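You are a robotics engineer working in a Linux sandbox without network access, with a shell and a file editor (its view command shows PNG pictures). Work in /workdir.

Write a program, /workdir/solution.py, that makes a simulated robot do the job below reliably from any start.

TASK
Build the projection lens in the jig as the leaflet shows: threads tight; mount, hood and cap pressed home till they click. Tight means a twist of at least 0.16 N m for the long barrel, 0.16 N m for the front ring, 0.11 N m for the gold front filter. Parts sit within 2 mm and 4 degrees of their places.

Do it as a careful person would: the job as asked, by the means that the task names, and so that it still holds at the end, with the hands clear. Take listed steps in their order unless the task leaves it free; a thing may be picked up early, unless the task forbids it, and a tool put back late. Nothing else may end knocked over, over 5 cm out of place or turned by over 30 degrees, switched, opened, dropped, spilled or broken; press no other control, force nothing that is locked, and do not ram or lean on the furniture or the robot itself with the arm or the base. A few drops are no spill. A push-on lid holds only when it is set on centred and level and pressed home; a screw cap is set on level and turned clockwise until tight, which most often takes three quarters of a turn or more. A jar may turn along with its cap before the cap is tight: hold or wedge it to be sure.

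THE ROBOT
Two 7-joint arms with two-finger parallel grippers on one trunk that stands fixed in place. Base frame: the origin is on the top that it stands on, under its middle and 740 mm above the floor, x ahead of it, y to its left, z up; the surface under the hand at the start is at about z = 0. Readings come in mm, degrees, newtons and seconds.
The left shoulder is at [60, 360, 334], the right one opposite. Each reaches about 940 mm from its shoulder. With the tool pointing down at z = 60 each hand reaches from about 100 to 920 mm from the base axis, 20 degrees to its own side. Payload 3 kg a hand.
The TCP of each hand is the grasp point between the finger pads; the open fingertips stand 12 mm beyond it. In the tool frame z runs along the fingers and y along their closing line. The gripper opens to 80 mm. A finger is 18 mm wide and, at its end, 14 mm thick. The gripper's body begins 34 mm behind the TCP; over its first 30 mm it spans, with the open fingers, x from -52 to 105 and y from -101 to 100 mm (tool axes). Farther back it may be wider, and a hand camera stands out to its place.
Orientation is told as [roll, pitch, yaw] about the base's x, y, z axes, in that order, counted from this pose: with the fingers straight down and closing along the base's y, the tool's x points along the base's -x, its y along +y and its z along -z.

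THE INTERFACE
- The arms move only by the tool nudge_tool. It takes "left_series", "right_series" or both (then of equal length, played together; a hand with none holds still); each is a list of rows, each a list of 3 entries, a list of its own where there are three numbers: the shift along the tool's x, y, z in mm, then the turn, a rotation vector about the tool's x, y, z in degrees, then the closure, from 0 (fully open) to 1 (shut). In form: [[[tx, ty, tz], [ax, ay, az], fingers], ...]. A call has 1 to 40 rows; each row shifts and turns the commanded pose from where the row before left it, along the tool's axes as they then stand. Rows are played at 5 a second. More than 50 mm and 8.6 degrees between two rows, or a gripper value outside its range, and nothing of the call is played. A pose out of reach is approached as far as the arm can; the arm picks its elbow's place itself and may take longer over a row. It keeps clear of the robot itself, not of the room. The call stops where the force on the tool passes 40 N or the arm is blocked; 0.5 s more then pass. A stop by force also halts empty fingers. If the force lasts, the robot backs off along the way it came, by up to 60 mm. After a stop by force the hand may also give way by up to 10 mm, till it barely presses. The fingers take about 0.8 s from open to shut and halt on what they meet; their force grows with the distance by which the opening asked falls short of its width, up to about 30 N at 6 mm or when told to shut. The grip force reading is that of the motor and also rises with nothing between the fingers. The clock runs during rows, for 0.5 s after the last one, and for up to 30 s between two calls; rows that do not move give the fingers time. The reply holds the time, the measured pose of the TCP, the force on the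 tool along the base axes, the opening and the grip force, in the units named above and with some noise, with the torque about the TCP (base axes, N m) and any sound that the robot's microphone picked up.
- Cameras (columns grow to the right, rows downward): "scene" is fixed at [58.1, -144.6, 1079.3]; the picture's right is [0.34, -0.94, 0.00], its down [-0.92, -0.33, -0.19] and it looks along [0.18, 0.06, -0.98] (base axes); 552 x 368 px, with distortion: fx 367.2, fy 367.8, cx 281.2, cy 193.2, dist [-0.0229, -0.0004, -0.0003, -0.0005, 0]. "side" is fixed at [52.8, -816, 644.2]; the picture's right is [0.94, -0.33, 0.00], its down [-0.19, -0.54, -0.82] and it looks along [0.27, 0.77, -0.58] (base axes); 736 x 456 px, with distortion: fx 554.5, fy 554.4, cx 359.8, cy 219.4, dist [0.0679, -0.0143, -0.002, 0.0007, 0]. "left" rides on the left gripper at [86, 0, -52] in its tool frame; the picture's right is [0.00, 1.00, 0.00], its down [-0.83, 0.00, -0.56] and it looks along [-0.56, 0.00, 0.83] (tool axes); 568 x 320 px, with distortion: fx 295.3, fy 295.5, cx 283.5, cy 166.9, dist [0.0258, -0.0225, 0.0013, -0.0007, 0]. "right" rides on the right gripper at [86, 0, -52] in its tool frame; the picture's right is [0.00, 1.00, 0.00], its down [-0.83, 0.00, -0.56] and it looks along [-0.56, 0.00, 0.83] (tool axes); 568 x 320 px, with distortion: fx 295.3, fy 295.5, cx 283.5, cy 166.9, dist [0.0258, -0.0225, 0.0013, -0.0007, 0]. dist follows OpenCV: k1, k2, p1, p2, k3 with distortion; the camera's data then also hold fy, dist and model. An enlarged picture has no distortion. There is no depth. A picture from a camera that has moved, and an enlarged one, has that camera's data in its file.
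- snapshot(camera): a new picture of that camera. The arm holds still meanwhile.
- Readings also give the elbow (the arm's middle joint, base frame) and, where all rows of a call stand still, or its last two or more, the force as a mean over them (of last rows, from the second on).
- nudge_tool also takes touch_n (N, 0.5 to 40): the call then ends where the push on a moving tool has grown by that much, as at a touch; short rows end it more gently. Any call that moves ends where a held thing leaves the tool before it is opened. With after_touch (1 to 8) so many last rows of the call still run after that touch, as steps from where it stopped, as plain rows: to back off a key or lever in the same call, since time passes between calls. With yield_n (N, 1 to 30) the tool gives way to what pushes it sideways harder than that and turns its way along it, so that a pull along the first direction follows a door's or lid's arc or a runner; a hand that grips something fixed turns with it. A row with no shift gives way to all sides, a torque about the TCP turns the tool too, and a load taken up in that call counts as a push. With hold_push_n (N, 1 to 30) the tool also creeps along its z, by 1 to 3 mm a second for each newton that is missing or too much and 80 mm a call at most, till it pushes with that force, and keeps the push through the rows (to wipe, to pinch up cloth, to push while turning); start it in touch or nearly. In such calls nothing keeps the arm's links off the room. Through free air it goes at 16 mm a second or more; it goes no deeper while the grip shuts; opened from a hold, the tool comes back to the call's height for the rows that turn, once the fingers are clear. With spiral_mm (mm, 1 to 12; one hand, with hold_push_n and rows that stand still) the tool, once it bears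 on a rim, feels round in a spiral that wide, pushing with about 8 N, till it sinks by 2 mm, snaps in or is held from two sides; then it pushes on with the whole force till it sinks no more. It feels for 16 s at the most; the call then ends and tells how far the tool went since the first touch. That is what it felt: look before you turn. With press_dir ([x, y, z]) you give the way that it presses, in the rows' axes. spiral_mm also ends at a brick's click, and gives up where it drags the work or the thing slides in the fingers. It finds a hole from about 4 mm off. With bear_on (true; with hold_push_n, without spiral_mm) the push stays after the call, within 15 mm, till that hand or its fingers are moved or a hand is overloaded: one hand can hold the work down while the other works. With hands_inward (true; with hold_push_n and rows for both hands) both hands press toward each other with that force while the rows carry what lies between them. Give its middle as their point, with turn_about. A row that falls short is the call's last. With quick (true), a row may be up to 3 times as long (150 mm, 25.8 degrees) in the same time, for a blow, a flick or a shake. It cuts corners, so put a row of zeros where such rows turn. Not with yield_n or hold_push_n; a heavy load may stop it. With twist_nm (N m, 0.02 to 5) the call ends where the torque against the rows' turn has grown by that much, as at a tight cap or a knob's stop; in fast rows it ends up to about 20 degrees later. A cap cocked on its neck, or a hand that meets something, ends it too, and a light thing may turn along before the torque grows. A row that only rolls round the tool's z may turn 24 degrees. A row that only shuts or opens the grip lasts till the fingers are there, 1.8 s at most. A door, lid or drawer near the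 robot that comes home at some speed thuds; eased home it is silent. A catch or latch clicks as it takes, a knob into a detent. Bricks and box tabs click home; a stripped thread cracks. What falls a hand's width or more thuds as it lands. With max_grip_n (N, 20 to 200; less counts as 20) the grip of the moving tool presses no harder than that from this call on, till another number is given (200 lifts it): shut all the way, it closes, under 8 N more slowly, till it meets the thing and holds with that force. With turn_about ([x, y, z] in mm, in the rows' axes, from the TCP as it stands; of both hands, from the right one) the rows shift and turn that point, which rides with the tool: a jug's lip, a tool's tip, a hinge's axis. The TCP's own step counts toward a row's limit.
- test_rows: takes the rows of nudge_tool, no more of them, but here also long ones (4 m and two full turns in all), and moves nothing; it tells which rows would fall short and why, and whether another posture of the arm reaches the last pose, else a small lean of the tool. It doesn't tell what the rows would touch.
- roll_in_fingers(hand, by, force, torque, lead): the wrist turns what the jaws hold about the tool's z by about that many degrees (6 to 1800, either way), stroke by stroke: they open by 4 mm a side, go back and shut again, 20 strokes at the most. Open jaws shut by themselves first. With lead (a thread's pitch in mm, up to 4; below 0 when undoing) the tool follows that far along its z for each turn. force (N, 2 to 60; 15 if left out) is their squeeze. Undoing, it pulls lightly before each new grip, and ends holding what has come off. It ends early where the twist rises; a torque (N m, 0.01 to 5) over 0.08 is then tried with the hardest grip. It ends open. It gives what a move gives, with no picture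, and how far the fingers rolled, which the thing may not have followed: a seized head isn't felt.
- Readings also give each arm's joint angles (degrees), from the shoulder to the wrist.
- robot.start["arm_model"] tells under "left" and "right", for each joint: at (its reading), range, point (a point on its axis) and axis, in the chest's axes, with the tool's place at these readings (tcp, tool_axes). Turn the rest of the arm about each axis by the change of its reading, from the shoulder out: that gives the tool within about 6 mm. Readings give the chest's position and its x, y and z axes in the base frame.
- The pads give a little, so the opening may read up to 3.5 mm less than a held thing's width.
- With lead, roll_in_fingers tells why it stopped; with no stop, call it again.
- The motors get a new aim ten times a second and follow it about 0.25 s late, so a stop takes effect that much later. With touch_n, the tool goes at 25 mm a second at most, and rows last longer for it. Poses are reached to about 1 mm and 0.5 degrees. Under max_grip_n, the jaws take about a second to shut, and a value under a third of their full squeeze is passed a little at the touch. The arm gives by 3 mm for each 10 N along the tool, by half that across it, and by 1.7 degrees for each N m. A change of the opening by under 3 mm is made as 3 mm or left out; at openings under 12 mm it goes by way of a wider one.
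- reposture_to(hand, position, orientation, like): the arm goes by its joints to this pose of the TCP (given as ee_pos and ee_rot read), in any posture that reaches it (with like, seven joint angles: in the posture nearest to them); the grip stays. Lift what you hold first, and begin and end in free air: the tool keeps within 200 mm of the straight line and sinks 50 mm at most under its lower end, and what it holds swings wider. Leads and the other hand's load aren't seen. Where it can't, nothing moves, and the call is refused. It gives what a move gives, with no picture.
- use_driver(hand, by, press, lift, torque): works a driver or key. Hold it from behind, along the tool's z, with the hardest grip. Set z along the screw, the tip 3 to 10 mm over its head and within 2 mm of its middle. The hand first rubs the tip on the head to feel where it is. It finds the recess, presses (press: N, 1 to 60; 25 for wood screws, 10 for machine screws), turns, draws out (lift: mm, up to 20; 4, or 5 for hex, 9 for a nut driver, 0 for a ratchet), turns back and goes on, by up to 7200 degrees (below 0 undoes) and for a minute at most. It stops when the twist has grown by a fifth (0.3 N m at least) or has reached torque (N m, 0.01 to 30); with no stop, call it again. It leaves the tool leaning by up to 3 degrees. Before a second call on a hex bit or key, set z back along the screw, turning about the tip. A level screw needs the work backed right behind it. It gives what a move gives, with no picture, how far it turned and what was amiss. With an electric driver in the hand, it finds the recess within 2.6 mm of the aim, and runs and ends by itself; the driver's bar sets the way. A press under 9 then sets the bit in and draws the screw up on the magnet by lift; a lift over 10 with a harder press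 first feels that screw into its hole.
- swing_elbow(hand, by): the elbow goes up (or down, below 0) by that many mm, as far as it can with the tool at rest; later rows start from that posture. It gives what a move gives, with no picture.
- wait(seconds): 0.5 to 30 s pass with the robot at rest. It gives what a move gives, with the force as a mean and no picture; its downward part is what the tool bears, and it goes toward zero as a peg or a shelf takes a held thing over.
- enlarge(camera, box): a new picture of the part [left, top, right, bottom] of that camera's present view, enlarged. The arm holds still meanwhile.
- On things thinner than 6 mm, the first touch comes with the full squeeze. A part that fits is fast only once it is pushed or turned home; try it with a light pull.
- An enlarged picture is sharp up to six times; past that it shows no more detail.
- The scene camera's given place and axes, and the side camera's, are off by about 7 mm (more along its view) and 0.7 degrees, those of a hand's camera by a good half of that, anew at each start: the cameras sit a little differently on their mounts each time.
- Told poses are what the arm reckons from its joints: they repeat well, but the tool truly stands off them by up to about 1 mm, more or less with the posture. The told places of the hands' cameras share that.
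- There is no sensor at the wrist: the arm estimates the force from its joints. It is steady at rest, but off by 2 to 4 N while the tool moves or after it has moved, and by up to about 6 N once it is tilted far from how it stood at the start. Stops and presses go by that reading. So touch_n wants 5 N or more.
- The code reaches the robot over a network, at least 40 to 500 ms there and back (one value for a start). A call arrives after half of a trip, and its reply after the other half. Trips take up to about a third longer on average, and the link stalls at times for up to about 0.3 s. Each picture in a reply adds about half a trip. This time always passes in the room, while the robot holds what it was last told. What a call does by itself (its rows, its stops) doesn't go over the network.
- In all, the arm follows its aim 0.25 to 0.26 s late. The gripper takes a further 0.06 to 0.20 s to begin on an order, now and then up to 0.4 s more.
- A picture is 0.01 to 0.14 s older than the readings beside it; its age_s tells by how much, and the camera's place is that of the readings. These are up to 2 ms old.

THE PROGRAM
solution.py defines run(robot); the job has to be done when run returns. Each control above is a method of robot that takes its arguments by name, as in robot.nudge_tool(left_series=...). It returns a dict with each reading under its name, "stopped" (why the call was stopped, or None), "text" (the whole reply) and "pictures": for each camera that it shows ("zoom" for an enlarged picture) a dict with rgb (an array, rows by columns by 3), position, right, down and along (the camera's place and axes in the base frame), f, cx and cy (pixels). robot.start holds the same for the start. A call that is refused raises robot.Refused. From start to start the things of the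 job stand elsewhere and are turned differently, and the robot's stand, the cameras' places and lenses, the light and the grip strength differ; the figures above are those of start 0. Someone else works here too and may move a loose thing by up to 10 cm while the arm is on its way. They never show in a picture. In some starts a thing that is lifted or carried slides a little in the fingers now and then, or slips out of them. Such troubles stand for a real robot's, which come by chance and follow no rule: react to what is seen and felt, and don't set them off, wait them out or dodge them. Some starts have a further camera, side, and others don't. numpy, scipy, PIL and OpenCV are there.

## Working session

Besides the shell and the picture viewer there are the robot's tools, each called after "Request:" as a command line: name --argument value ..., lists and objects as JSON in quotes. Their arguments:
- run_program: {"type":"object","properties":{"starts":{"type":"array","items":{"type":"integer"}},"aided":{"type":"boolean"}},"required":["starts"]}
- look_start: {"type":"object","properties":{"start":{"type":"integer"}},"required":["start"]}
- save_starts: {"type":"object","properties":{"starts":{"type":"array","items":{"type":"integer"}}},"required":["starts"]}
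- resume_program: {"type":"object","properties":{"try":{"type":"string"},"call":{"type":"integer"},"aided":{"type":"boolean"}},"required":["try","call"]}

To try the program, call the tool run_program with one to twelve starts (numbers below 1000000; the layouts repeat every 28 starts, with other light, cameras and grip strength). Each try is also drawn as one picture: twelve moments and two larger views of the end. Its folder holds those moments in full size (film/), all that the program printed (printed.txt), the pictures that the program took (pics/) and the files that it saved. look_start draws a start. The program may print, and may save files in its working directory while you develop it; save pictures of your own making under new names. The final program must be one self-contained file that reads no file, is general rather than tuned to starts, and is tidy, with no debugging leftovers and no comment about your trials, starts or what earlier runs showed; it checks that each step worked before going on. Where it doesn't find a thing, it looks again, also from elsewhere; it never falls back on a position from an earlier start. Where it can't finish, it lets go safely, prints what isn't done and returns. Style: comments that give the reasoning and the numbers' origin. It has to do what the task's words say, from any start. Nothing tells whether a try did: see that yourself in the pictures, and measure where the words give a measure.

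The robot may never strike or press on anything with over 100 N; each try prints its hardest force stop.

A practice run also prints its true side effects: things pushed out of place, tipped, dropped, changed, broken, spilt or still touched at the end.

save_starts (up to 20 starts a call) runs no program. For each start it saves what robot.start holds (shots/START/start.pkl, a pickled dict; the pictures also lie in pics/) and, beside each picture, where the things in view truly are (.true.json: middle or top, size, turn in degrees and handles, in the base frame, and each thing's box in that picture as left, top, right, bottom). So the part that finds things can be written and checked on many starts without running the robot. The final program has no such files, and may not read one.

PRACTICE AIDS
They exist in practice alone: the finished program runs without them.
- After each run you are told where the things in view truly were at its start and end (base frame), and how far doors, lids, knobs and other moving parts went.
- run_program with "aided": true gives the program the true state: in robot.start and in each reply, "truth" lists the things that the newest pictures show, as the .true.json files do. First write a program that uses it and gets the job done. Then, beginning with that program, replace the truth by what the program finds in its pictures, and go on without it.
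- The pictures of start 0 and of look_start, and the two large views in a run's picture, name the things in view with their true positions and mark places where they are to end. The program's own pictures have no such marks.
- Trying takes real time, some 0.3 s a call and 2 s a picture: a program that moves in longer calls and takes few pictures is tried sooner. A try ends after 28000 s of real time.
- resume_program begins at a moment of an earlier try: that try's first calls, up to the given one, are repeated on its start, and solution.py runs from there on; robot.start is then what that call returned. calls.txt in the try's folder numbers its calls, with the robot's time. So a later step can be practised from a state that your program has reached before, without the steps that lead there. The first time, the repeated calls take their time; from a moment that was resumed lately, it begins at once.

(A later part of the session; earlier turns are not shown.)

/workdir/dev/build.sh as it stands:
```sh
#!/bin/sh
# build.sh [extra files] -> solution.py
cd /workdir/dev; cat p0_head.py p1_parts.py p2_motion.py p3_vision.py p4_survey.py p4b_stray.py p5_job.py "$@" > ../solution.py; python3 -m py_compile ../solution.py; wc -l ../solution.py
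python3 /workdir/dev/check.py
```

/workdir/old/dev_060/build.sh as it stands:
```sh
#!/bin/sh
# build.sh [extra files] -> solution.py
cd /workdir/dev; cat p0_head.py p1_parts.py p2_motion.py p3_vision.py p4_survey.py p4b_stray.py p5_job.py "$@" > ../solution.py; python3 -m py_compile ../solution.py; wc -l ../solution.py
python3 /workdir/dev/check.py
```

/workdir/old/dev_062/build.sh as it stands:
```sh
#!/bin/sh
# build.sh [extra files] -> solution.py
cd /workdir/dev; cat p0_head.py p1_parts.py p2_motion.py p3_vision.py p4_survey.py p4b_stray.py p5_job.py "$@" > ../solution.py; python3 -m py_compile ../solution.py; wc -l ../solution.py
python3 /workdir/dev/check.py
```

```bash
cd /workdir; cat dev/p4b_stray.py; cat dev/tail.py; cat dev/ev.sh dev/cut.sh dev/st.sh; cat dev/off.py; cat dev/t32.py
```

```text
# --------------------------------------------------------------------------- parts that have fallen

def part_axes(poses):
    """The axes of a stray part. Its pose is that of its middle, and ends with a lean like a hand's."""
    return tool_axes(poses) @ FINGERS_DOWN


class Stray(Thing):
    """A part that lies anyhow: on the jig, against something, on its side or on its head."""

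    def __init__(self, part, pose, misfit=0.0):
        self.part, self.pose, self.misfit = part, pose, misfit
        self.top = self.hull()[:, 2].max()

    def hull(self):
        return Thing(self.part, np.array([0, 0, -self.part.height / 2, 0])).hull() @ part_axes(self.pose).T + self.pose[:3]

    def outside(self, xy):
        return np.linalg.norm(xy - self.pose[:2], axis=-1) - np.linalg.norm(self.hull()[:, :2] - self.pose[:2], axis=1).max()

    def stands(self):
        """Whether it stands upright on the table itself."""
        return landing(self.part, self.pose[4]) < 5 and self.pose[2] < self.part.height / 2 + 3

    def end(self, grasp):
        """The end that faces the hand: the middle of its widest rim, the way out along its axis, and what the jaws read."""
        part, axis = self.part, part_axes(self.pose)[:, 2]
        if axis @ tool_axes(grasp)[:, 2] < 0:
            return self.pose[:3] + axis * part.height / 2, axis, part.width
        radius, z = part.under[0] if part.under else (part.radius, 0)
        width = 2 * radius - 0.7 if radius > part.rims[0][0] + 2 else part.width        # the pads give a little
        return self.pose[:3] + axis * (z - part.height / 2), -axis, width

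    def width(self, grasp):
        return self.end(grasp)[2]

    def tilts(self, yaw):
        """Its tilt about the closing line of a hand with that yaw, and across it. The jaws square the second one up."""
        x, y, z = part_axes(self.pose)[:, 2] @ about_z(yaw)
        return math.degrees(math.atan2(x, z)), math.degrees(math.asin(y))


def landing(part, tilt):
    """How far from upright a part ends that is let go at that tilt. Under 45 degrees it settles on its foot, and it
    may stay on its side. Else it had best lie flat on its head than topple."""
    tilt = abs(wrap(tilt, 360 if part.under else 180))
    off_side = abs(tilt - (118 if part is MOUNT else 90))       # the mount rests on its plate's edge and its narrower collar
    return tilt if tilt < 45 else 90 + off_side if off_side < 17 else 360 - tilt


def stray_shape(part, eye):
    """The edges that a camera at eye sees on a part, and points in its main colour, all counted from its middle."""
    under = part.under or tuple((radius, part.height - z) for radius, z in part.rims)
    facing, far = (part.rims, under) if eye[2] > 0 else (under, part.rims)
    side, slant = np.r_[unit(bearing(eye)), 0], abs(eye[2]) / np.linalg.norm(eye)
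    # The third rim lies in a recess, and shows only from well in front.
    edges = [circle(radius, z, 36) for radius, z in facing[:2 + (slant > 0.6)] if (part, radius) != (MOUNT, MOUNT_HALF)]
    face = circle(part.paint[0][0], facing[0][1], 12)[0][:12 * (slant > 0.4)]
    radius, ends = part.rims[0][0], (under[0][1], part.rims[0][1])
    wall = (radius * side @ about_z(np.linspace(-50, 50, 8)) + [0, 0, np.mean(ends)])[:8 * (slant < 0.85)]
    if part is MOUNT:
        edges.append(square(MOUNT_HALF, MOUNT_PLATE * (eye[2] > 0), 12)[:2])
    if slant < 0.85 and (part is not MOUNT or eye[2] > 0):
        points, tangents = circle(*far[0], 36)
        edges.append((points[points @ side > 4], tangents[points @ side > 4]))
        flanks = [radius * np.cross(side, [0, 0, way]) + [0, 0, z]
                  for way in (-1, 1) for z in np.arange(ends[0] + 2, ends[1], 4)]
        edges.append((np.array(flanks), np.tile([0, 0, 1.0], (len(flanks), 1))))
    points, tangents = map(np.vstack, zip(*edges))
    return points - [0, 0, part.height / 2], tangents, np.vstack([face, wall]) - [0, 0, part.height / 2]


def shown_mean(edges):
    """The mean over the edges in view, for each pose. Hidden ones only count once they are many."""
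    edges = np.concatenate(edges, -1)
    return edges.sum(-1) / np.maximum((edges > 0).sum(-1), 0.55 * edges.shape[-1])


def blur_of(picture, place, mm):
    return max(1.0, round(2 * mm * picture.scale(place)) / 2)


def fit_stray(pictures, part, pose):
    """A part that lies about so, fitted to views from several sides."""
    for mm in (1.6, 0.7, 0.25):
        shapes = [stray_shape(part, (picture.place - pose[:3]) @ part_axes(pose)) for picture in pictures]

        def score(poses):
            axes, middles = part_axes(poses).transpose(0, 2, 1), poses[:, None, :3]
            return shown_mean([picture.edge(points @ axes + middles, tangents @ axes, blur_of(picture, pose[:3], 0.7 * mm))
                               for picture, (points, tangents, _) in zip(pictures, shapes)])
        # Where a round part lies nearly flat, its yaw tells little.
        turn = 3 if part is MOUNT else 3 / max(0.2, abs(math.sin(math.radians(pose[4]))))
        pose, clear = climb(score, pose, mm * np.array([1, 1, 1, turn, 3]), rounds=5)
    seen = np.vstack([picture.colour(points @ part_axes(pose).T + pose[:3])
                      for picture, (_, _, points) in zip(pictures, shapes)])
    off = unlikeness(seen, part.paint[0][2])[~np.isnan(seen[:, 0])]
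    return Stray(part, pose, 1 - clear + 0.5 * (np.median(off) if len(off) else 1))


def rims_in(pictures, part, place, reach):
    """Poses of the clearest circles as wide as the part, within reach of the place and at any tilt."""
    radius, _ = part.rims[0]
    points, tangents = circle(radius, 0, 20)
    steps = np.arange(-reach, reach + 1, 3.5)
    grid = np.stack(np.meshgrid(steps, steps, (0, 6, 12, 18)), -1).reshape(-1, 3) + [*place[:2], 0]
    found = []
    for tilt, count in ((0, 1), (20, 7), (42, 12), (65, 14), (90, 16)):
        for yaw in np.arange(count) * 360 / count:
            axes = part_axes([0, 0, 0, yaw, tilt])
            middles = grid + [0, 0, radius * axes[:2, 2] @ unit(yaw) + (part.height - 4) * axes[2, 2]]
            rim = middles[:, None] + points @ axes.T
            scores = shown_mean([picture.edge(rim, tangents @ axes.T, blur_of(picture, place, 1.4)) for picture in pictures])
            found += [(scores[i], np.r_[middles[i], yaw, tilt]) for i in np.argsort(-scores)[:20]]
    return [pose for _, pose in sorted(found, key=lambda one: -one[0])]


def find_strays(pictures, part, place, reach, taken):
    """The ways in which the part may lie within reach of the place, the best first.
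    taken tells whether some other thing is known to stand at a place."""
    found, tried = [], []
    # The rim that shows may be that of either end.
    ends = [(0, part.rims[0][1] - part.height / 2)] + [(180, part.height / 2 - z) for _, z in part.under[:1]]
    for rim in rims_in(pictures, part, place, reach):
        axis = part_axes(rim)[:, 2]
        fresh = all(math.dist(rim[:3], at) + 20 * math.dist(axis, way) > 12 for at, way in tried)
        if len(tried) < 10 and fresh and not taken(rim[:2]):
            tried.append((rim[:3], axis))
            found += [fit_stray(pictures, part, shifted(rim, np.r_[-out * axis, 0, flip])) for flip, out in ends]
    return sorted((stray for stray in found if not taken(stray.pose[:2])), key=lambda stray: stray.misfit)


# ---- development only
import pickle, time, traceback, resource
LOG = open('log.txt', 'w')
SHOTS = []
def fmt(x):
    if isinstance(x, np.ndarray): return str(np.round(x, 1).tolist())
    if isinstance(x, (float, np.floating)): return '%.2f' % x
    if isinstance(x, Part): return x.name + ('_' if x is LYING_BARREL else '')
    if isinstance(x, Arm): return x.name[0].upper()
    if isinstance(x, Thing): return '<%s %s>' % (fmt(x.part), fmt(x.pose))
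    if isinstance(x, (tuple, list)): return '(' + ', '.join(fmt(y) for y in x) + ')'
    if isinstance(x, (Picture, Job)): return ''
    return str(x)
def log(*a): print(*[fmt(x) for x in a], file=LOG, flush=True)
STATE = dict(stage='', truth=None, n=0, t=0)
class Spy:
    def __init__(self, robot): self.r, self.start, self.Refused = robot, robot.start, robot.Refused
    def __getattr__(self, name):
        def call(**k):
            if STATE['n'] > 5000: raise RuntimeError('too many calls')
            r = getattr(self.r, name)(**k); STATE['n'] += 1; STATE['t'] = r.get('time_s', STATE['t'])
            if name == 'enlarge':
                STATE['truth'] = r.get('truth'); STATE['data'] = r['pictures']['zoom']
                if r.get('heard'): log('      HEARD in enlarge', r['heard'])
            elif name == 'snapshot': pass
            elif name == 'test_rows':
                if 'every row is in reach' not in r['text']: log('      test:', r['text'][:110].replace('\n', ' '))
            else:
                h = k.get('hand') or ('left' if 'left_series' in k else 'right'); rows = k.get(h + '_series', [])
                opts = {a: b for a, b in k.items() if 'series' not in a and a != 'hand'}
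                log('     #%d t%.0f' % (STATE['n'], STATE['t']), h[0], name[:4], len(rows), opts or '', np.array(r[h + '_ee_pos']), np.array(r[h + '_ee_rot']), 'F', np.array(r[h + '_ft_force']),
                    'T', r[h + '_torque'], 'w', r[h + '_grip_width'], 'j%d,%d' % tuple(r[h + '_joint angles'][4:6]) if abs(r[h + '_joint angles'][4]) > 60 else '', r.get('fingers rolled', ''), 'HEARD ' + str(r['heard']) if r.get('heard') else '', (r['stopped'] or '')[:60], 'SHORT' if 'out of reach' in r['text'] else '')
            return r
        return call
def spy(owner, name, show=True):
    inner = getattr(owner, name)
    def outer(*a, **k):
        log('>', name, *a[1:]); old, STATE['stage'] = STATE['stage'], name
        try: out = inner(*a, **k)
        except Trouble as e: log('!!', name, e); raise
        finally: STATE['stage'] = old
        if out is not None: log('  <', name, out)
        if name == 'survey': log('  things', a[0].room.things)
        if name == 'calibrate': log('  cal', np.round(a[1].lens, 2).tolist(), a[1].jig)
        if name == 'take': log('  hold', a[0].hold.foot, a[0].hold.yaw, a[0].hold.lean); inhand(a[0], 'lifted')
        if name == 'fasten': log('  clicks', a[0].robot.snaps - a[0].robot.pops)
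        return out
    setattr(owner, name, outer)
for _n in ('set_up', 'calibrate', 'survey', 'inspect', 'approach', 'take', 'set_down', 'lower', 'put_on', 'screw', 'thumb', 'push_home', 'take_off', 'fasten', 'withdraw', 'recover'): spy(Job, _n)
_photo = photo
def photo(arm, around=None, half=None, screens=(), tag=None):
    p = _photo(arm, around, half, screens); tag = tag or STATE['stage']
    if tag not in ('set_up', 'calibrate') and (tag != 'survey' or JOB[0].placed):
        SHOTS.append(dict(tag=tag, n=STATE['n'], arm=arm.name, data=STATE['data'], lens=arm.lens, jig=arm.jig, at=arm.at, axes=arm.axes, width=arm.width, truth=STATE['truth'], around=around,
                          placed=len(JOB[0].placed), foot=JOB[0].hold.foot if JOB[0].hold else None))
    if STATE['truth'] and around is not None and tag not in ('survey', 'calibrate'):
        t = min(STATE['truth'], key=lambda t: np.linalg.norm(np.array(t['centre']) - around))
        log('     truth', t['name'], t['centre'], t['foot_top_z'], 'yaw', t.get('yaw'), 'tilt', t.get('tilt'), 'rel', (np.array(t['centre']) - arm.at) @ arm.axes)
    return p
_fit = fit
def fit(picture, part, near, reach, turn=180.0):
    pose, score = _fit(picture, part, near, reach, turn)
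    if STATE['stage'] not in ('survey', 'likeliest'): log('     fit', part, pose, score, 'misfit', misfit(picture, part, pose, score))
    return pose, score
_likeliest = likeliest
def likeliest(*a):
    old, STATE['stage'] = STATE['stage'], 'likeliest'
    try: return _likeliest(*a)
    finally: STATE['stage'] = old
def inhand(job, tag):
    if INHAND and job.hold: photo(job.hold.arm, job.hold.arm.at + job.hold.arm.axes @ [10, 0, 8], 40, tag=tag)
_travel = Job.travel
def travel(self, arm, goal):
    _travel(self, arm, goal); inhand(self, 'hover')
Job.travel = travel
_feel = Arm.feel
def feel(self, pose, step, force):
    out = _feel(self, pose, step, force)
    if not out and np.linalg.norm(self.at - pose[:3]) > 3: log('!! short', self.reply['text'][:900].replace('\n', ' '))
    return out
Arm.feel = feel
JOB = []
_init = Job.__init__
def init(self, robot): _init(self, robot); JOB.append(self)
Job.__init__ = init
_run = run
def run(robot):
    try: _run(Spy(robot))
    except Exception: log(traceback.format_exc()); print(traceback.format_exc()[-200:])
    finally: pickle.dump(SHOTS, open('shots.pkl', 'wb')); print('calls', STATE['n'], 'time', STATE['t'], 'MB', resource.getrusage(resource.RUSAGE_SELF).ru_maxrss // 1024)
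INHAND = True

TN = {'gold cell': 'gold lens cell', 'red cell': 'red lens cell', 'green cell': 'green lens cell', 'blue cell': 'blue lens cell',
      'focus ring': 'ribbed focus ring', 'square mount': 'square lens mount', 'white cap': 'white lens cap'}
CASES = []
_strays = Job.strays
def strays(self, part, xy, reach, without=None):
    n = len(SHOTS); old, STATE['stage'] = STATE['stage'], 'stray'
    try: found = _strays(self, part, xy, reach, without)
    finally: STATE['stage'] = old
    ts = [u for s in SHOTS[n:][::-1] for u in s['truth'] or [] if u['name'] == TN.get(part.name, part.name)]
    t = min(ts, key=lambda u: math.dist(u['centre'][:2], xy)) if ts else None
    CASES.append(dict(part=part.name, placed=len(self.placed), jig=self.room.jig, screens=self.screens(), truth=t, shots=SHOTS[n:], reach=reach + part.height / 2,
                      known=[(k.part.name, k.pose) for k in self.room.things if k.part and k is not without]))
    pickle.dump(CASES, open('cases.pkl', 'wb'))
    b = found[0] if found else None
    log('!! LOOK r%d v%d' % (reach, len(SHOTS) - n), 'm%.2f t%d' % (b.misfit, abs(wrap(b.pose[4]))) if b else '-',
        ('| true t%d z%d err%d' % (t['tilt'], t['centre'][2], math.dist(b.pose[:3], t['centre']) if b else -1)) if t else '| ?')
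    return found
Job.strays = strays
_turn_up = Hold.turn_up
def turn_up(self, tilt):
    a = self.lean; _turn_up(self, tilt); log('!! TURN %d>%d' % (a, self.lean))
Hold.turn_up = turn_up
#!/bin/sh
# ev.sh RUN [from] : events only
awk -v p="${2:-set_up}" '$0~p{f=1} f' runs/$1/log.txt | grep "HEARD\|^!!\|  cal \|> put_on\|> screw\|> thumb\|> push_home\|> take_off\|> set_down\|> survey\| roll " | sed "s/^ *//; s/{.*}//; s/\] \[.*) w [0-9.]*/]/; s/ t[0-9]* / /; s/, / /g; s/  */ /g; s/ nudg [0-9]*//; s/ roll 0/ roll/; s/ it has come off.*/ OFF/; s/ the twist at.*/ TW/; s/ stopped in.*//; s/HEARD //; s/> put_on /\n/; s/> push_home.*True/LP/; s/> push_home.*False/P/; s/> thumb.*/TH/; s/> screw.*/SCREW/; s/ *$//" | tr '\n' '|' | sed 's/||/\n/g'; echo
#!/bin/sh
# cut.sh RUN 'start pattern' [lines] : compact log from that pattern on
awk -v p="$2" '$0~p{f=1} f' runs/$1/log.txt | grep -v "test:\|things (" | sed "s/stopped in row//; s/the force on the tool.*/force/; s/{.touch_n.: \([0-9]*\).0}/tch\1/; s/^ *//; s/ yaw.*tilt/ tilt/; s/ t[0-9]* / /; s/nudg //; s/{.by.: \([0-9.]*\), .force.: \([0-9]*\), .torque.: \([0-9.]*\), .lead.: 1.0}/by\1 f\2 q\3/; s/ (\(left\|right\) hand)//; s/, / /g; s/  */ /g" | cut -c1-${4:-150} | head -${3:-40}
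#!/bin/sh
# st.sh RUNPREFIX : stray events
for d in runs/$1_start*; do echo "== ${d##*start}"; grep "^!!\| repo " $d/log.txt | grep -v "^!! short\|^!! take \|^!! put_on\|^!! approach\|^!! set_down\|^!! recover\|^!! lower" | sed 's/^!! //; s/.* repo .*/REPOSTURE/; s/LOOK //; s/ | true/ =/; s/SURVEY /S:/; s/TURN //; s/ lean [0-9]*//; s/is no longer in the hand/SLIP/' | cut -c1-60 | tr '\n' '|' | sed 's/|DROP /\n/g; s/^DROP //' | cut -c1-${2:-400}; echo; done
import pickle,json,glob,numpy as np,cv2,sys,time,os
os.chdir('/workdir')
for f in ('p0_head.py','p1_parts.py' if os.path.exists('dev/p1_parts.py') else 'tmp_consts.py','p2_motion.py','p3_vision.py','p4_survey.py','p4b_stray.py'): exec(compile(open('dev/'+f).read(),f,'exec'))
def load(s): return pickle.load(open(f'runs/039_start{s}/survey.pkl','rb'))
def pic(d,lens=np.zeros(6)): return Picture(d['data'],lens,d['fingers'])
def sheet(ims,cols,size=None,name='pics/a.png'):
    ims=[cv2.resize(np.ascontiguousarray(i).astype(np.uint8),size,interpolation=cv2.INTER_AREA) if size else i.astype(np.uint8) for i in ims]
    while len(ims)%cols: ims.append(ims[0]*0)
    cv2.imwrite(name,np.vstack([np.hstack(ims[i:i+cols]) for i in range(0,len(ims),cols)])[...,::-1])
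np.set_printoptions(suppress=True,linewidth=200)
PART={p.name:p for p in STEPS}
def shots(run): return pickle.load(open(f'runs/{run}/shots.pkl','rb'))
def spic(d,extra=()):
    f=(d['at']+finger_points(d['width'])@d['axes'].T).reshape(2,-1,3)
    return Picture(d['data'],d['at'],d['axes'],d['lens'],[*f,*extra])
def draw(p,part,pose,txt='',col=(255,0,0),im=None):
    im=p.rgb.astype(np.uint8).copy() if im is None else im
    for q in p.pixel(carried(outline(part,(p.place-pose[:3])@about_z(pose[3]))[0],pose[None])[0]): cv2.circle(im,tuple(map(int,np.rint(q))),1,col,-1)
    cv2.putText(im,txt,(5,24),0,.8,(255,255,0),2); return im
import sys,copy; sys.path.insert(0,'/workdir/dev')
from off import *
exec(open('dev/p5_job.py').read())
L=pickle.load(open('dev/layouts.pkl','rb'))
NAMES={'gold lens cell':'gold cell','red lens cell':'red cell','green lens cell':'green cell','blue lens cell':'blue cell','ribbed focus ring':'focus ring','square lens mount':'square mount','white lens cap':'white cap'}
st=pickle.load(open('shots/0/start.pkl','rb'))
class R: start=st
def make(k):
    job=Job(R()); table,leaf,jig,things=L[k]
    job.room.table,job.room.leaflet,job.room.jig=table,leaf,np.r_[np.round(jig[:2]/10)*10,0,0]
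    for a in job.arms: a.jig=job.room.jig
    for t in things:
        n=NAMES.get(t['name'],t['name']); part=LYING_BARREL if n=='long barrel' else PART[n]
        job.room.things.append(Thing(part,np.r_[t['centre'][:2],0,t['yaw']]))
    return job
if __name__=='__main__':
  for k in sorted(L):
    job=make(k); room=job.room; out=[]
    for th in room.things:
        turn=max(i for i,s in enumerate(STEPS) if s.name==th.part.name)
        later=copy.copy(room); later.tower=max([0]+[s.seat+s.height for s in STEPS[:turn]])
        later.things=[t for t in room.things if t.part.name in [s.name for s in STEPS[turn:]]]
        def best(r):
            job.room=r; v=[job.room_for(a,th,g) for a in job.arms for c,g in grasps(th,a)]; job.room=room
            return max(v),sum(x>2 for x in v)
        b=best(later)
        if b[0]<12: out.append(f'{th.part.name} {th.pose[:2]} later {b[0]:.1f}/{b[1]} now %.1f/%d'%best(room))
    print(k,out)
```

```bash
cd /workdir; ls runs/062_start251; cat runs/062_start251/printed.txt; sed -n '400,520p' runs/062_start251/calls.txt | cut -c1-220
```

```text
calls.txt
film
film.png
pics
printed.txt
solution.py
the focus ring is not where it was seen; looking again
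the front ring is not seated; looking again
the right arm was stopped: stopped in row 10 (right hand): the force on the tool passed its limit at 70 N (the readings are from after the stop); the commanded pose is now the measured one; looking again
the right arm was stopped: stopped in row 4 (right hand): the force on the tool passed its limit at 56 N (the readings are from after the stop); the commanded pose is now the measured one; looking again
the right arm was stopped: stopped in row 3 (right hand): the force on the tool passed its limit at 50 N (the readings are from after the stop); the commanded pose is now the measured one; looking again
the right arm was stopped: stopped in row 3 (right hand): the force on the tool passed its limit at 47 N (the readings are from after the stop); the commanded pose is now the measured one; looking again
the right arm was stopped: stopped in row 3 (right hand): the force on the tool passed its limit at 48 N (the readings are from after the stop); the commanded pose is now the measured one; looking again
the right arm was stopped: stopped in row 3 (right hand): the force on the tool passed its limit at 56 N (the readings are from after the stop); the commanded pose is now the measured one; looking again
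the right arm was stopped: stopped in row 4 (right hand): the force on the tool passed its limit at 53 N (the readings are from after the stop); the commanded pose is now the measured one; looking again
Stopped: the front ring could not be put on.
Stopped: the right arm was stopped: stopped in row 3 (right hand): the force on the tool passed its limit at 49 N (the readings are from after the stop); the commanded pose is now the measured one.
Not done: front ring, gold front filter, lens hood, white cap.
400 838.0 s enlarge
401 838.9 s test_rows
402 842.9 s nudge_tool
403 845.0 s nudge_tool
404 845.4 s enlarge
405 846.2 s enlarge
406 848.4 s nudge_tool
407 848.9 s enlarge
408 849.7 s enlarge
409 850.5 s enlarge
410 851.3 s enlarge
411 852.1 s enlarge
412 855.2 s nudge_tool
413 855.7 s enlarge
414 856.5 s enlarge
415 857.4 s enlarge
416 858.1 s enlarge
417 860.6 s nudge_tool
418 861.2 s enlarge
419 862.0 s enlarge
420 862.8 s enlarge
421 863.6 s enlarge
422 864.4 s test_rows
423 868.4 s nudge_tool
424 868.9 s test_rows
425 870.7 s nudge_tool
426 872.8 s nudge_tool
427 873.4 s enlarge
428 874.1 s enlarge
429 876.5 s nudge_tool
430 877.0 s enlarge
431 877.8 s enlarge
432 881.0 s nudge_tool
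433 881.5 s enlarge
434 882.3 s enlarge
435 883.0 s enlarge
436 883.8 s enlarge
437 886.4 s nudge_tool
438 886.8 s enlarge
439 887.6 s enlarge
440 888.5 s enlarge
441 889.2 s enlarge
442 890.1 s test_rows
443 894.1 s nudge_tool
444 894.6 s test_rows
445 898.9 s nudge_tool
446 899.4 s enlarge
447 900.1 s test_rows
448 904.3 s nudge_tool
449 904.8 s enlarge
450 905.5 s test_rows
451 909.9 s nudge_tool
452 910.4 s enlarge
453 911.1 s test_rows
454 915.2 s nudge_tool
455 915.7 s enlarge
456 919.6 s test_rows
457 925.4 s nudge_tool
458 925.9 s enlarge
459 927.6 s nudge_tool
460 931.5 s nudge_tool
461 933.6 s nudge_tool
462 935.3 s nudge_tool
463 935.8 s test_rows
464 939.1 s nudge_tool
465 940.7 s nudge_tool
466 949.7 s nudge_tool
467 955.2 s nudge_tool
468 956.6 s nudge_tool
469 958.0 s nudge_tool
470 959.5 s nudge_tool
471 961.4 s nudge_tool
472 963.8 s nudge_tool
473 965.2 s nudge_tool
474 967.0 s nudge_tool
475 967.4 s enlarge
476 968.5 s test_rows
477 972.4 s nudge_tool
478 972.9 s enlarge
479 974.5 s nudge_tool
480 978.1 s nudge_tool
481 980.0 s nudge_tool
482 981.6 s nudge_tool
483 982.2 s test_rows
484 986.6 s nudge_tool
485 988.3 s nudge_tool
486 992.0 s nudge_tool
487 993.4 s nudge_tool
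488 995.1 s nudge_tool
489 995.5 s enlarge
490 997.2 s nudge_tool
491 1000.2 s nudge_tool
492 1000.6 s enlarge
493 1003.9 s nudge_tool
494 1007.2 s nudge_tool
495 1009.5 s nudge_tool
496 1011.9 s nudge_tool
497 1012.4 s test_rows
498 1015.5 s nudge_tool
499 1016.0 s test_rows
500 1017.6 s nudge_tool
501 1018.1 s test_rows
502 1019.6 s nudge_tool
503 1020.2 s test_rows
504 1021.8 s nudge_tool
505 1022.3 s test_rows
506 1023.9 s nudge_tool
507 1024.4 s test_rows
508 1025.9 s nudge_tool
509 1026.4 s test_rows
510 1028.0 s nudge_tool
511 1028.5 s test_rows
512 1030.1 s nudge_tool
```

```bash
cd /workdir; ls runs/062_start251/pics | tail -24; cat runs/062_start251/pics/544_zoom.json; echo; python3 - <<'E'
import cv2,numpy as np,glob
fs=sorted(glob.glob('runs/062_start251/pics/*_zoom.png'))[-6:]
print(fs)
ims=[cv2.resize(cv2.imread(f),(568,320)) for f in fs]
cv2.imwrite('pics/a.png',np.vstack([np.hstack(ims[i:i+2]) for i in range(0,6,2)]))
E
```

```text
492_zoom.json
492_zoom.png
493_zoom.json
493_zoom.png
494_zoom.json
494_zoom.png
500_zoom.json
500_zoom.png
503_zoom.json
503_zoom.png
506_zoom.json
506_zoom.png
509_zoom.json
509_zoom.png
512_zoom.json
512_zoom.png
530_zoom.json
530_zoom.png
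533_zoom.json
533_zoom.png
544_zoom.json
544_zoom.png
548_zoom.json
548_zoom.png
{"position": [335.6, 12.8, 215.2], "right": [-0.7663, 0.6425, -0.0001], "down": [0.5313, 0.6337, 0.5623], "along": [0.3613, 0.4308, -0.8269], "f": 485.8, "cx": 281.9, "cy": 88.4, "age_s": 0.034}
['runs/062_start251/pics/509_zoom.png', 'runs/062_start251/pics/512_zoom.png', 'runs/062_start251/pics/530_zoom.png', 'runs/062_start251/pics/533_zoom.png', 'runs/062_start251/pics/544_zoom.png', 'runs/062_start251/pics/548_zoom.png']
```

View /workdir/pics/a.png

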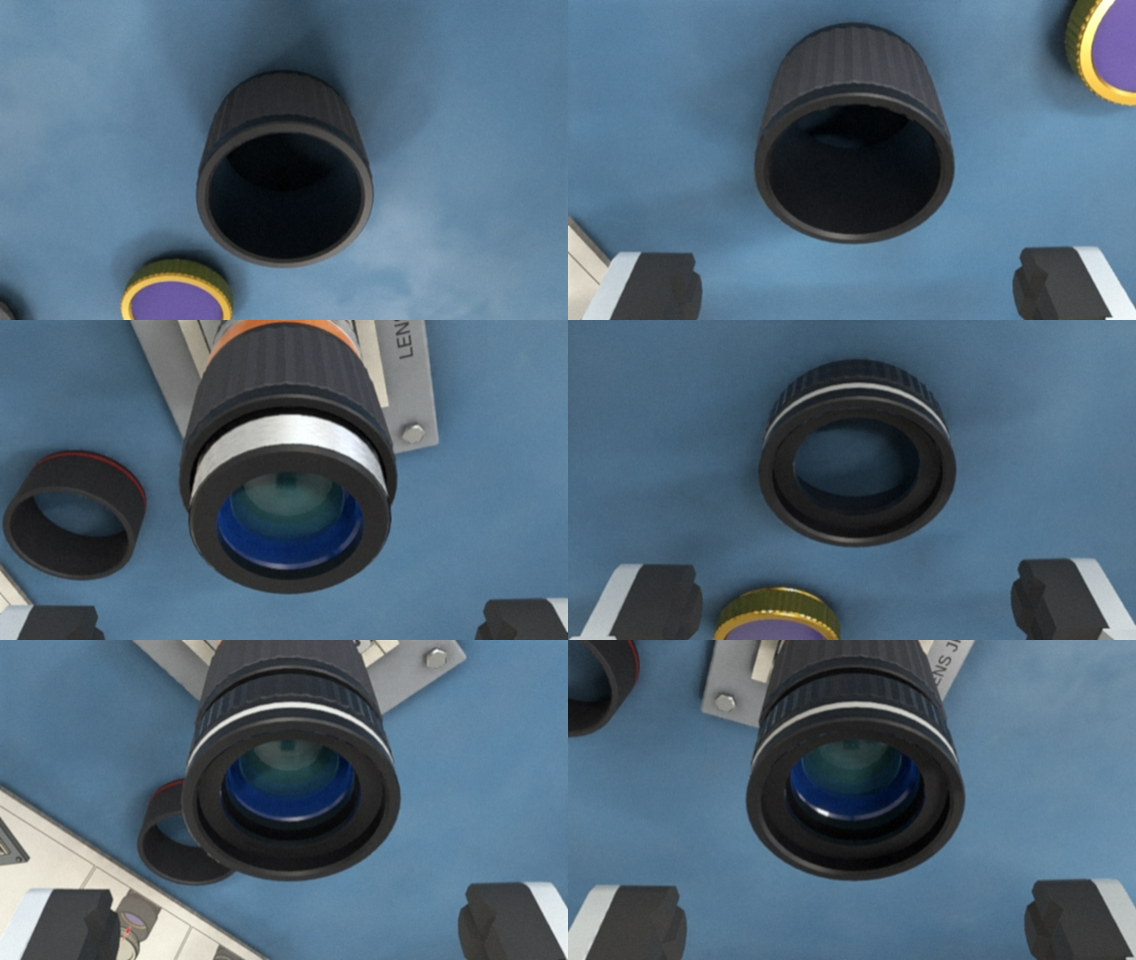

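```bash
cd /workdir; dev/build.sh tail.py; cat runs/062_start246/printed.txt | cut -c1-200; echo; cat runs/062_start250/printed.txt | cut -c1-200
```

```text
1807 ../solution.py
undefined set() set() unused []
the left arm was stopped: out of reach; looking again
neither hand can get at the long barrel; looking again
neither hand can get at the lens hood; looking again
neither hand can get at the long barrel; looking again
neither hand can get at the lens hood; looking again
neither hand can get at the long barrel; looking again
neither hand can get at the lens hood; looking again
neither hand can get at the long barrel; looking again
Stopped: the long barrel could not be put on.
Not done: long barrel, aperture ring, orange trim ring, focus ring, front ring, gold front filter, lens hood, white cap.

the square mount catches 4.7 mm above its place; looking again
the square mount catches 3.0 mm above its place; looking again
the square mount catches 3.3 mm above its place; looking again
the square mount catches 3.9 mm above its place; looking again
the square mount is not where it was seen; looking again
the square mount catches 4.1 mm above its place; looking again
the lens hood catches 5.9 mm above its place; looking again
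the white cap is no longer in the hand; looking again
neither hand can get at the white cap; looking again
neither hand can get at the white cap; looking again
neither hand can get at the white cap; looking again
neither hand can get at the white cap; looking again
neither hand can get at the white cap; looking again
neither hand can get at the white cap; looking again
neither hand can get at the white cap; looking again
Stopped: the white cap could not be put on.
Not done: white cap.
```

Request:
run_program --starts '[246,250,251]' --aided true

```text
start 246: the program ran to its end; ended at 1408 s after 833 calls; force stops 0; side effects: none; picture: runs/063_start246/film.png
truly, at the start (base frame, mm): gold lens cell middle [360.0, 181.0, 8.0], turned -77.0 degrees; spacer ring middle [458.0, 105.0, 7.0], turned 69.0 degrees; red lens cell middle [310.0, 416.0, 8.0], turned 165.0 degrees; aperture stop middle [175.0, 100.0, 7.0], turned -46.0 degrees; green lens cell middle [432.0, 247.0, 8.0], turned -33.0 degrees; spacer ring middle [282.0, 25.0, 7.0], turned 1.0 degrees; blue lens cell middle [496.0, -68.0, 8.0], turned -60.0 degrees; aperture ring middle [181.0, -161.0, 8.0], turned -88.0 degrees; orange trim ring middle [174.0, -298.0, 6.0], turned 74.0 degrees; ribbed focus ring middle [519.0, -240.0, 22.0], turned -174.0 degrees; square lens mount middle [233.0, 251.0, 10.0], turned 110.0 degrees; long barrel middle [491.0, -378.0, 25.0], turned 177.0 degrees; front ring middle [314.0, -248.0, 10.0], turned 12.0 degrees; gold front filter middle [430.0, -289.0, 7.0], turned 48.0 degrees; lens hood middle [475.0, -148.0, 14.0], turned -85.0 degrees; white lens cap middle [376.0, -410.0, 8.0], turned 56.0 degrees
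truly, at the end (base frame, mm): gold lens cell middle [390.0, -20.0, 34.0], turned -114.0 degrees; spacer ring middle [390.0, -20.0, 88.0], turned 22.0 degrees; red lens cell middle [390.0, -20.0, 56.0], turned 60.0 degrees; aperture stop middle [390.0, -20.0, 66.0], turned -68.0 degrees; green lens cell middle [390.0, -20.0, 77.0], turned -90.0 degrees; spacer ring middle [390.0, -20.0, 45.0], turned -64.0 degrees; blue lens cell middle [390.0, -20.0, 99.0], turned -35.0 degrees; aperture ring middle [390.0, -19.0, 35.0], turned -110.0 degrees; orange trim ring middle [390.0, -20.0, 49.0], turned 43.0 degrees; ribbed focus ring middle [390.0, -20.0, 76.0], turned 131.0 degrees; square lens mount middle [390.0, -20.0, 20.0], turned -1.0 degrees; long barrel middle [390.0, -20.0, 65.0], turned 69.0 degrees; front ring middle [390.0, -20.0, 109.0], turned -22.0 degrees; gold front filter middle [390.0, -20.0, 123.0], turned 29.0 degrees; lens hood middle [390.0, -20.0, 134.0], turned -138.0 degrees; white lens cap middle [390.0, -20.0, 149.0], turned 74.0 degrees
the left arm was stopped: out of reach; looking again
neither hand can get at the long barrel; looking again
neither hand can get at the lens hood; looking again
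neither hand can get at the long barrel; looking again
neither hand can get at the long barrel; looking again
The lens is built.
calls 833 time 1408.3 MB 438

start 250: the program ran to its end; ended at 2615 s after 2007 calls; force stops 0; side effects: none; picture: runs/063_start250/film.png
truly, at the start (base frame, mm): gold lens cell middle [100.0, -7.0, 8.0], turned -11.0 degrees; spacer ring middle [217.0, 245.0, 7.0], turned -36.0 degrees; red lens cell middle [310.0, 254.0, 8.0], turned -121.0 degrees; aperture stop middle [450.0, -6.0, 7.0], turned 102.0 degrees; green lens cell middle [443.0, 69.0, 8.0], turned -25.0 degrees; spacer ring middle [337.0, 111.0, 7.0], turned -104.0 degrees; blue lens cell middle [239.0, 125.0, 8.0], turned -131.0 degrees; aperture ring middle [211.0, 32.0, 8.0], turned 78.0 degrees; orange trim ring middle [233.0, -231.0, 6.0], turned 132.0 degrees; ribbed focus ring middle [521.0, -236.0, 22.0], turned -39.0 degrees; square lens mount middle [124.0, 128.0, 10.0], turned -35.0 degrees; long barrel middle [474.0, -419.0, 25.0], turned -5.0 degrees; front ring middle [138.0, -88.0, 10.0], turned -126.0 degrees; gold front filter middle [288.0, -148.0, 7.0], turned 96.0 degrees; lens hood middle [405.0, -210.0, 14.0], turned -25.0 degrees; white lens cap middle [312.0, -380.0, 8.0], turned -173.0 degrees
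truly, at the end (base frame, mm): gold lens cell middle [340.0, -20.0, 34.0], turned -99.0 degrees; spacer ring middle [340.0, -20.0, 88.0], turned -94.0 degrees; red lens cell middle [340.0, -20.0, 56.0], turned 174.0 degrees; aperture stop middle [340.0, -20.0, 67.0], turned -43.0 degrees; green lens cell middle [340.0, -20.0, 77.0], turned -169.0 degrees; spacer ring middle [340.0, -20.0, 45.0], turned -145.0 degrees; blue lens cell middle [340.0, -20.0, 99.0], turned -164.0 degrees; aperture ring middle [340.0, -20.0, 35.0], turned 3.0 degrees; orange trim ring middle [340.0, -20.0, 49.0], turned -41.0 degrees; ribbed focus ring middle [340.0, -20.0, 76.0], turned -37.0 degrees; square lens mount middle [340.0, -20.0, 20.0], turned 1.0 degrees; long barrel middle [340.0, -20.0, 65.0], turned -73.0 degrees; front ring middle [340.0, -20.0, 109.0], turned -159.0 degrees; gold front filter middle [340.0, -20.0, 123.0], turned 57.0 degrees; lens hood middle [340.0, -20.0, 134.0], turned -35.0 degrees; white lens cap middle [340.0, -20.0, 149.0], turned -21.0 degrees
the square mount catches 2.5 mm above its place; looking again
the square mount catches 2.5 mm above its place; looking again
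the square mount catches 2.3 mm above its place; looking again
the square mount catches 3.3 mm above its place; looking again
the jaws closed to 52.8 mm, which is not the square mount; looking again
the square mount catches 4.3 mm above its place; looking again
the white cap catches 7.1 mm above its place; looking again
the white cap catches 6.2 mm above its place; looking again
The lens is built.
calls 2007 time 2614.8 MB 332

start 251: the program ran to its end; ended at 1397 s after 644 calls; force stops 0; side effects: none; picture: runs/063_start251/film.png
truly, at the start (base frame, mm): gold lens cell middle [518.0, 2.0, 8.0], turned 148.0 degrees; spacer ring middle [334.0, 205.0, 7.0], turned -98.0 degrees; red lens cell middle [503.0, 224.0, 8.0], turned -52.0 degrees; aperture stop middle [265.0, 73.0, 7.0], turned -126.0 degrees; green lens cell middle [403.0, 356.0, 8.0], turned 143.0 degrees; spacer ring middle [500.0, 354.0, 7.0], turned 47.0 degrees; blue lens cell middle [227.0, 203.0, 8.0], turned -119.0 degrees; aperture ring middle [360.0, -54.0, 8.0], turned 51.0 degrees; orange trim ring middle [398.0, -252.0, 6.0], turned -35.0 degrees; ribbed focus ring middle [515.0, -120.0, 22.0], turned 18.0 degrees; square lens mount middle [552.0, 455.0, 10.0], turned 112.0 degrees; long barrel middle [494.0, -265.0, 25.0], turned -81.0 degrees; front ring middle [287.0, -244.0, 10.0], turned 22.0 degrees; gold front filter middle [343.0, -159.0, 7.0], turned -68.0 degrees; lens hood middle [507.0, 138.0, 14.0], turned -167.0 degrees; white lens cap middle [270.0, -72.0, 8.0], turned -81.0 degrees
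truly, at the end (base frame, mm): gold lens cell middle [390.0, 80.0, 34.0], turned 33.0 degrees; spacer ring middle [390.0, 80.0, 45.0], turned -147.0 degrees; red lens cell middle [390.0, 80.0, 56.0], turned -143.0 degrees; aperture stop middle [390.0, 80.0, 67.0], turned -83.0 degrees; green lens cell middle [390.0, 79.0, 77.0], turned 90.0 degrees; spacer ring middle [390.0, 80.0, 88.0], turned -13.0 degrees; blue lens cell middle [390.0, 79.0, 99.0], turned -142.0 degrees; aperture ring middle [390.0, 80.0, 35.0], turned 11.0 degrees; orange trim ring middle [389.0, 79.0, 49.0], turned -47.0 degrees; ribbed focus ring middle [389.0, 80.0, 76.0], turned 43.0 degrees; square lens mount middle [390.0, 80.0, 20.0], turned 0.0 degrees; long barrel middle [390.0, 80.0, 65.0], turned -92.0 degrees; front ring middle [390.0, 80.0, 109.0], turned 9.0 degrees; gold front filter middle [390.0, 80.0, 123.0], turned -97.0 degrees; lens hood middle [390.0, 80.0, 134.0], turned 82.0 degrees; white lens cap middle [390.0, 80.0, 149.0], turned -85.0 degrees
The lens is built.
calls 644 time 1396.4 MB 332
```

```bash
cd /workdir; dev/ev.sh 063_start246 | cut -c1-700; echo; dev/ev.sh 063_start251 | cut -c1-500
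```

```text
cal (-0.42 2.81 6.92 0.55 -0.12 -0.11) [389.2 -19.9 -0.4 0.3]|cal (-0.19 4.12 -0.63 0.17 -0.22 -0.05) [390.7 -20.4 -0.1 -0.5]|> survey|> set_down
square mount|P|#183 r [390.0 -19.7 28.8] snap
gold cell
spacer ring
red cell
aperture stop
green cell
spacer ring
blue cell
long barrel|> set_down|!! set_down the left arm was stopped: out of reach|!! put_on the left arm was stopped: out of reach|> survey
long barrel|!! approach neither hand can get at the long barrel|!! take neither hand can get at the long barrel|!! put_on neither hand can get at the long barrel|> survey|!! approach neither hand can get at the lens hood|!! take neither hand can get at the lens hood|> survey|!! approach neither hand can get at the long barrel|!! take neither hand can get at the long barrel|> survey|> set_down ([447.6 -115.2])
long barrel|!! approach neither hand can get at the long barrel|!! take neither hand can get at the long barrel|!! put_on neither hand can get at the long barrel|> survey|> set_down ([448.3 -114.9])
long barrel|> set_down|> set_down|SCREW|#636 l roll [390.4 -20.7 98.2] 720.00 pop OFF|#637 l [390.6 -20.7 98.2] snap|#639 l roll [390.3 -20.5 97.5] 340.00 TW|#642 l roll [390.6 -20.5 98.8] 2.00 TW|#645 l roll [390.5 -20.6 99.0] 2.00 TW
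aperture ring
orange trim ring|> set_down
focus ring
front ring|SCREW|#737 r roll [389.9 -19.9 116.2] 720.00|#740 r roll [389.6 -20.3 117.6] 349.00 TW|#743 r roll [389.7 -20.7 118.2] 2.00 TW|#746 r roll [389.4 -19.4 118.3] 2.00 TW
gold front filter|SCREW|#767 r roll [389.4 -20.3 133.8] 720.00|#770 r roll [389.7 -20.0 134.4] 2.00 TW|#773 r roll [389.6 -20.3 135.5] 2.00 TW
lens hood|P|#799 r [389.6 -20.0 141.9] snap
white cap|P|#827 r [389.4 -20.1 159.6] snap|

cal (-1.24 2.12 4.22 0.64 0.27 0.47) [389.5 79.4 -0.1 0.2]|cal (1.89 3.36 -8.21 0.40 0.27 -0.15) [390.3 79.5 -0.2 -0.3]|> survey
square mount|P|#174 l [390.2 79.9 29.3] snap
gold cell
spacer ring
red cell
aperture stop
green cell
spacer ring
blue cell
long barrel|> set_down|SCREW|#330 r roll [389.7 80.4 99.0] 60.00 pop OFF|#331 r [389.7 80.4 98.9] snap|#333 r roll [390.2 80.7 96.6] 720.00|#336 r roll [389.5 81.1 98.4] 241.00 pop OFF|#339 r roll [390.4 80.0 99.2] 42.00 TW|#342 r roll [389.8 80.2 99.5] 3.00 TW|#345 r roll [389.8 79.6 99.3] 2.00 TW|LP|#362 r [389.8 79.6 96.7] snap
aperture ring|#382 r [389.6 80.0 117.3] pop
orange trim ring
focus ring
front ring|SCREW|#441 l roll [390.4 80.1 116.1] 720.00|#444 l roll [390.2 79.7 117.6] 349.00 TW|#447 l roll [390.5 79.8 118.4] 2.00 TW|#450 l roll [390.4 79.8 118.3] 9.00 TW|LP|#463 l [390.2 79.8 118.3] snap
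gold front filter|SCREW|#485 l roll [390.7 80.3 134.9] 272.00 pop OFF|#488 l roll [390.8 80.0 134.6] 446.00 TW|#491 l roll [390.4 80.6 135.4] 2.00 TW|#494 l roll [390.4 79.5 135.5] 8.00 TW|LP|#507 l [390.1 79.6 134.2] snap
lens hood|#524 l [390.4 79.5 143.8] pop|P|#533 l [390.1 79.6 142.0] snap|LP|#547 l [390.5 79.5 143.0] snap
white cap|P|#578 l [391.1 78.9 163.2] pop|TH|#603 l [390.7 79.7 169.4] snap|LP|#638 l [390.6 79.6 142.8] snap|
```

```bash
cd /workdir; dev/cut.sh 063_start246 '> put_on long barrel' 75 170
```

```text
> put_on long barrel
> take <long barrel_ [490.4 -377.2 0.0 -183.7]>
> approach <long barrel_ [490.4 -377.2 0.0 -183.7]>
#303 l 18 [405.9 -372.2 78.1] [0.2 44.7 176.2] F [-2.0 -2.9 1.0] T (0.25 -0.09 0.47) w 62.80 
< approach (L [460.4 -375.3 25.0 -183.7 45.0])
truth long barrel (491.00 -378.00 25.00) (-4.00 54.00) tilt 92 rel [23.3 -0.2 97.7]
fit long barrel_ [492.2 -378.9 -0.1 -183.9] 0.61 misfit 0.52
#305 l 2 [417.4 -373.8 69.8] [0.0 45.1 176.1] F [-1.3 -1.9 0.0] T (0.07 0.15 0.23) w 62.80 
#306 l 26 tch10 [461.4 -376.4 25.6] [0.0 45.1 176.1] F [-2.0 -3.1 1.3] T (0.37 0.02 0.38) w 62.80 
#307 l 2 [461.3 -376.5 25.7] [0.0 45.1 176.1] F [-1.8 -3.7 1.3] T (0.35 0.06 0.38) w 46.80 
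#308 l 3 [462.0 -376.3 55.6] [-0.1 45.1 176.1] F [-1.2 -1.3 -1.4] T (0.13 0.03 0.15) w 46.80 
hold [3.6 0.0 40.1] 0.00 45
truth long barrel (492.00 -378.00 55.00) (26.00 84.00) tilt 92 rel [20.8 -0.3 21.7]
> set_down
#311 l 20 [374.2 -164.4 103.7] [-0.7 -47.1 121.5] F [1.9 -0.9 -0.3] T (0.00 0.40 0.34) w 46.80 
#312 l 10 tch10 [374.3 -164.4 86.8] [0.0 -47.2 121.0] F [1.4 -2.1 -1.8] T (0.24 0.19 0.27) w 46.80 
#313 l 10 tch5 [374.3 -164.4 78.1] [0.1 -47.2 121.0] F [2.4 -0.3 0.5] T (0.16 0.61 0.45) w 46.80 10: force
#314 l 2 [374.2 -164.4 78.0] [0.1 -47.2 121.0] F [2.4 -0.4 0.1] T (0.18 0.58 0.46) w 62.80 
#315 l 4 [382.5 -177.4 92.7] [-0.2 -47.0 121.0] F [3.6 -1.7 -0.4] T (-0.04 0.32 0.31) w 62.80 SHORT
!! set_down the left arm was stopped: out of reach
!! put_on the left arm was stopped: out of reach
> survey
#317 l 40 [440.4 151.6 221.7] [-0.1 -10.3 -52.9] F [0.3 -2.9 -1.6] T (0.29 0.17 -0.01) w 62.80 
#318 l 21 [498.8 480.3 349.9] [0.0 -0.1 0.0] F [-0.5 -2.4 -1.4] T (0.32 -0.03 0.16) w 62.80 
#319 l 5 [540.8 329.3 329.6] [-0.1 20.0 0.1] F [-0.6 -2.6 -1.5] T (0.42 0.07 -0.09) w 62.80 
#321 l 5 [420.3 400.5 330.3] [-0.3 36.0 -0.3] F [0.7 -2.5 -1.0] T (0.32 0.25 0.00) w 62.80 
#323 l 9 [300.2 140.1 330.6] [-0.3 40.0 -0.2] F [1.5 -2.9 -1.7] T (0.25 0.54 0.00) w 62.80 
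#327 l 6 [470.5 40.2 329.5] [0.0 25.3 0.1] F [1.2 -3.2 -0.9] T (0.39 0.22 0.09) w 62.80 
#334 l 15 [499.9 480.6 350.0] [0.1 0.2 0.0] F [-0.4 -2.8 -2.7] T (0.41 -0.03 0.12) w 62.80 
#336 r 4 [500.5 -479.8 349.5] [-0.2 0.1 -0.2] F [-1.1 0.6 0.3] T (-0.08 -0.10 -0.07) w 55.00 
#337 r 5 [539.3 -329.8 330.4] [0.0 19.9 0.0] F [-2.1 0.8 0.4] T (-0.10 -0.13 0.02) w 55.00 
#344 r 5 [419.9 -400.8 330.6] [0.3 35.8 0.1] F [-2.0 0.7 1.2] T (-0.16 -0.24 0.07) w 55.00 
#353 r 9 [299.1 -140.6 330.1] [0.2 40.2 0.2] F [-1.3 1.1 0.4] T (-0.03 -0.21 0.06) w 55.00 
#357 r 6 [469.3 -40.0 330.2] [-0.2 25.0 0.0] F [-1.6 0.6 1.7] T (-0.22 -0.28 -0.02) w 55.00 
> put_on long barrel
> recover long barrel
> take <long barrel_ [448.4 -114.4 0.0 63.2]>
> approach <long barrel_ [448.4 -114.4 0.0 63.2]>
!! approach neither hand can get at the long barrel
!! take neither hand can get at the long barrel
!! put_on neither hand can get at the long barrel
> survey
#365 r 15 [500.5 -480.3 349.9] [0.1 -0.1 0.2] F [-0.5 1.4 0.1] T (-0.11 -0.06 -0.04) w 55.00 
#366 r 5 [540.2 -330.1 330.5] [0.1 20.1 -0.1] F [-1.1 1.5 1.0] T (-0.20 -0.21 0.11) w 55.00 
#373 r 5 [420.8 -400.0 330.0] [0.2 36.0 0.0] F [-0.8 1.0 0.2] T (-0.11 -0.09 0.08) w 55.00 
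#382 r 9 [298.6 -140.1 329.9] [-0.1 39.9 0.2] F [-0.5 2.7 1.8] T (-0.25 -0.23 0.10) w 55.00 
#387 r 6 [469.6 -39.6 329.0] [0.1 25.4 0.3] F [-0.9 1.2 0.2] T (-0.14 -0.14 0.16) w 55.00 
#395 r 15 [498.5 -480.6 350.3] [0.0 0.0 -0.2] F [-1.1 2.0 0.2] T (-0.19 0.00 -0.01) w 55.00 
#397 l 4 [500.0 479.9 350.5] [0.1 0.2 0.0] F [-0.3 -1.7 -1.1] T (0.20 0.06 0.15) w 62.80 
#398 l 5 [540.0 330.8 330.4] [0.2 19.9 0.2] F [0.3 -2.7 -0.2] T (0.56 0.08 0.15) w 62.80 
#400 l 5 [420.7 399.4 330.2] [-0.1 35.8 0.2] F [2.7 -1.1 -1.4] T (0.24 0.63 -0.01) w 62.80 
#402 l 9 [299.5 139.0 329.9] [0.0 39.8 0.0] F [1.2 -2.5 -1.5] T (0.39 0.49 -0.02) w 62.80 
#406 l 6 [469.4 40.3 329.9] [0.3 25.2 -0.1] F [0.0 -1.7 -1.4] T (0.32 0.32 0.05) w 62.80 
> take <lens hood [496.1 -160.9 0.0 0.0]>
> approach <lens hood [496.1 -160.9 0.0 0.0]>
!! approach neither hand can get at the lens hood
!! take neither hand can get at the lens hood
> survey
#414 l 15 [499.8 480.5 349.4] [-0.2 -0.1 -0.2] F [-1.9 -2.8 -2.5] T (0.36 -0.02 0.09) w 62.80 
#415 l 5 [539.9 331.3 329.0] [-0.1 20.1 0.0] F [-0.2 -3.0 -0.7] T (0.31 0.12 0.05) w 62.80 
#417 l 5 [420.5 398.5 329.8] [0.2 35.9 0.2] F [1.9 -2.4 -1.7] T (0.22 0.42 0.03) w 62.80 
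#419 l 9 [299.7 140.2 330.3] [-0.2 39.8 -0.4] F [3.8 -3.2 -2.0] T (0.40 0.58 -0.19) w 62.80 
#423 l 6 [469.8 40.5 329.9] [0.1 25.3 0.2] F [0.4 -3.4 -1.9] T (0.48 0.37 0.40) w 62.80 
#430 l 15 [499.5 480.1 349.9] [0.1 0.0 0.0] F [1.1 -2.0 -0.5] T (0.23 0.09 0.24) w 62.80 
#432 r 4 [500.4 -480.4 349.9] [0.0 0.1 0.3] F [-0.6 1.4 -0.5] T (-0.15 -0.13 -0.01) w 55.00 
#433 r 5 [540.4 -329.6 329.7] [-0.1 20.2 -0.2] F [-1.2 -0.1 1.2] T (-0.04 -0.14 -0.10) w 55.00 
#440 r 5 [420.3 -399.8 329.7] [-0.4 35.7 -0.4] F [-0.7 1.2 1.0] T (-0.13 -0.20 0.09) w 55.00 
#449 r 9 [300.3 -139.4 330.3] [0.0 40.0 0.2] F [-1.3 1.7 0.8] T (-0.16 -0.18 -0.02) w 55.00 
#453 r 6 [469.9 -40.3 329.9] [-0.1 24.9 0.1] F [-1.3 1.3 0.9] T (-0.20 -0.16 0.05) w 55.00 
> take <long barrel_ [447.6 -115.2 0.0 63.0]>
> approach <long barrel_ [447.6 -115.2 0.0 63.0]>
!! approach neither hand can get at the long barrel
!! take neither hand can get at the long barrel
> survey
#461 r 15 [500.0 -480.4 348.6] [0.0 0.1 0.1] F [-0.3 1.6 0.9] T (-0.27 0.02 0.03) w 55.00 
```

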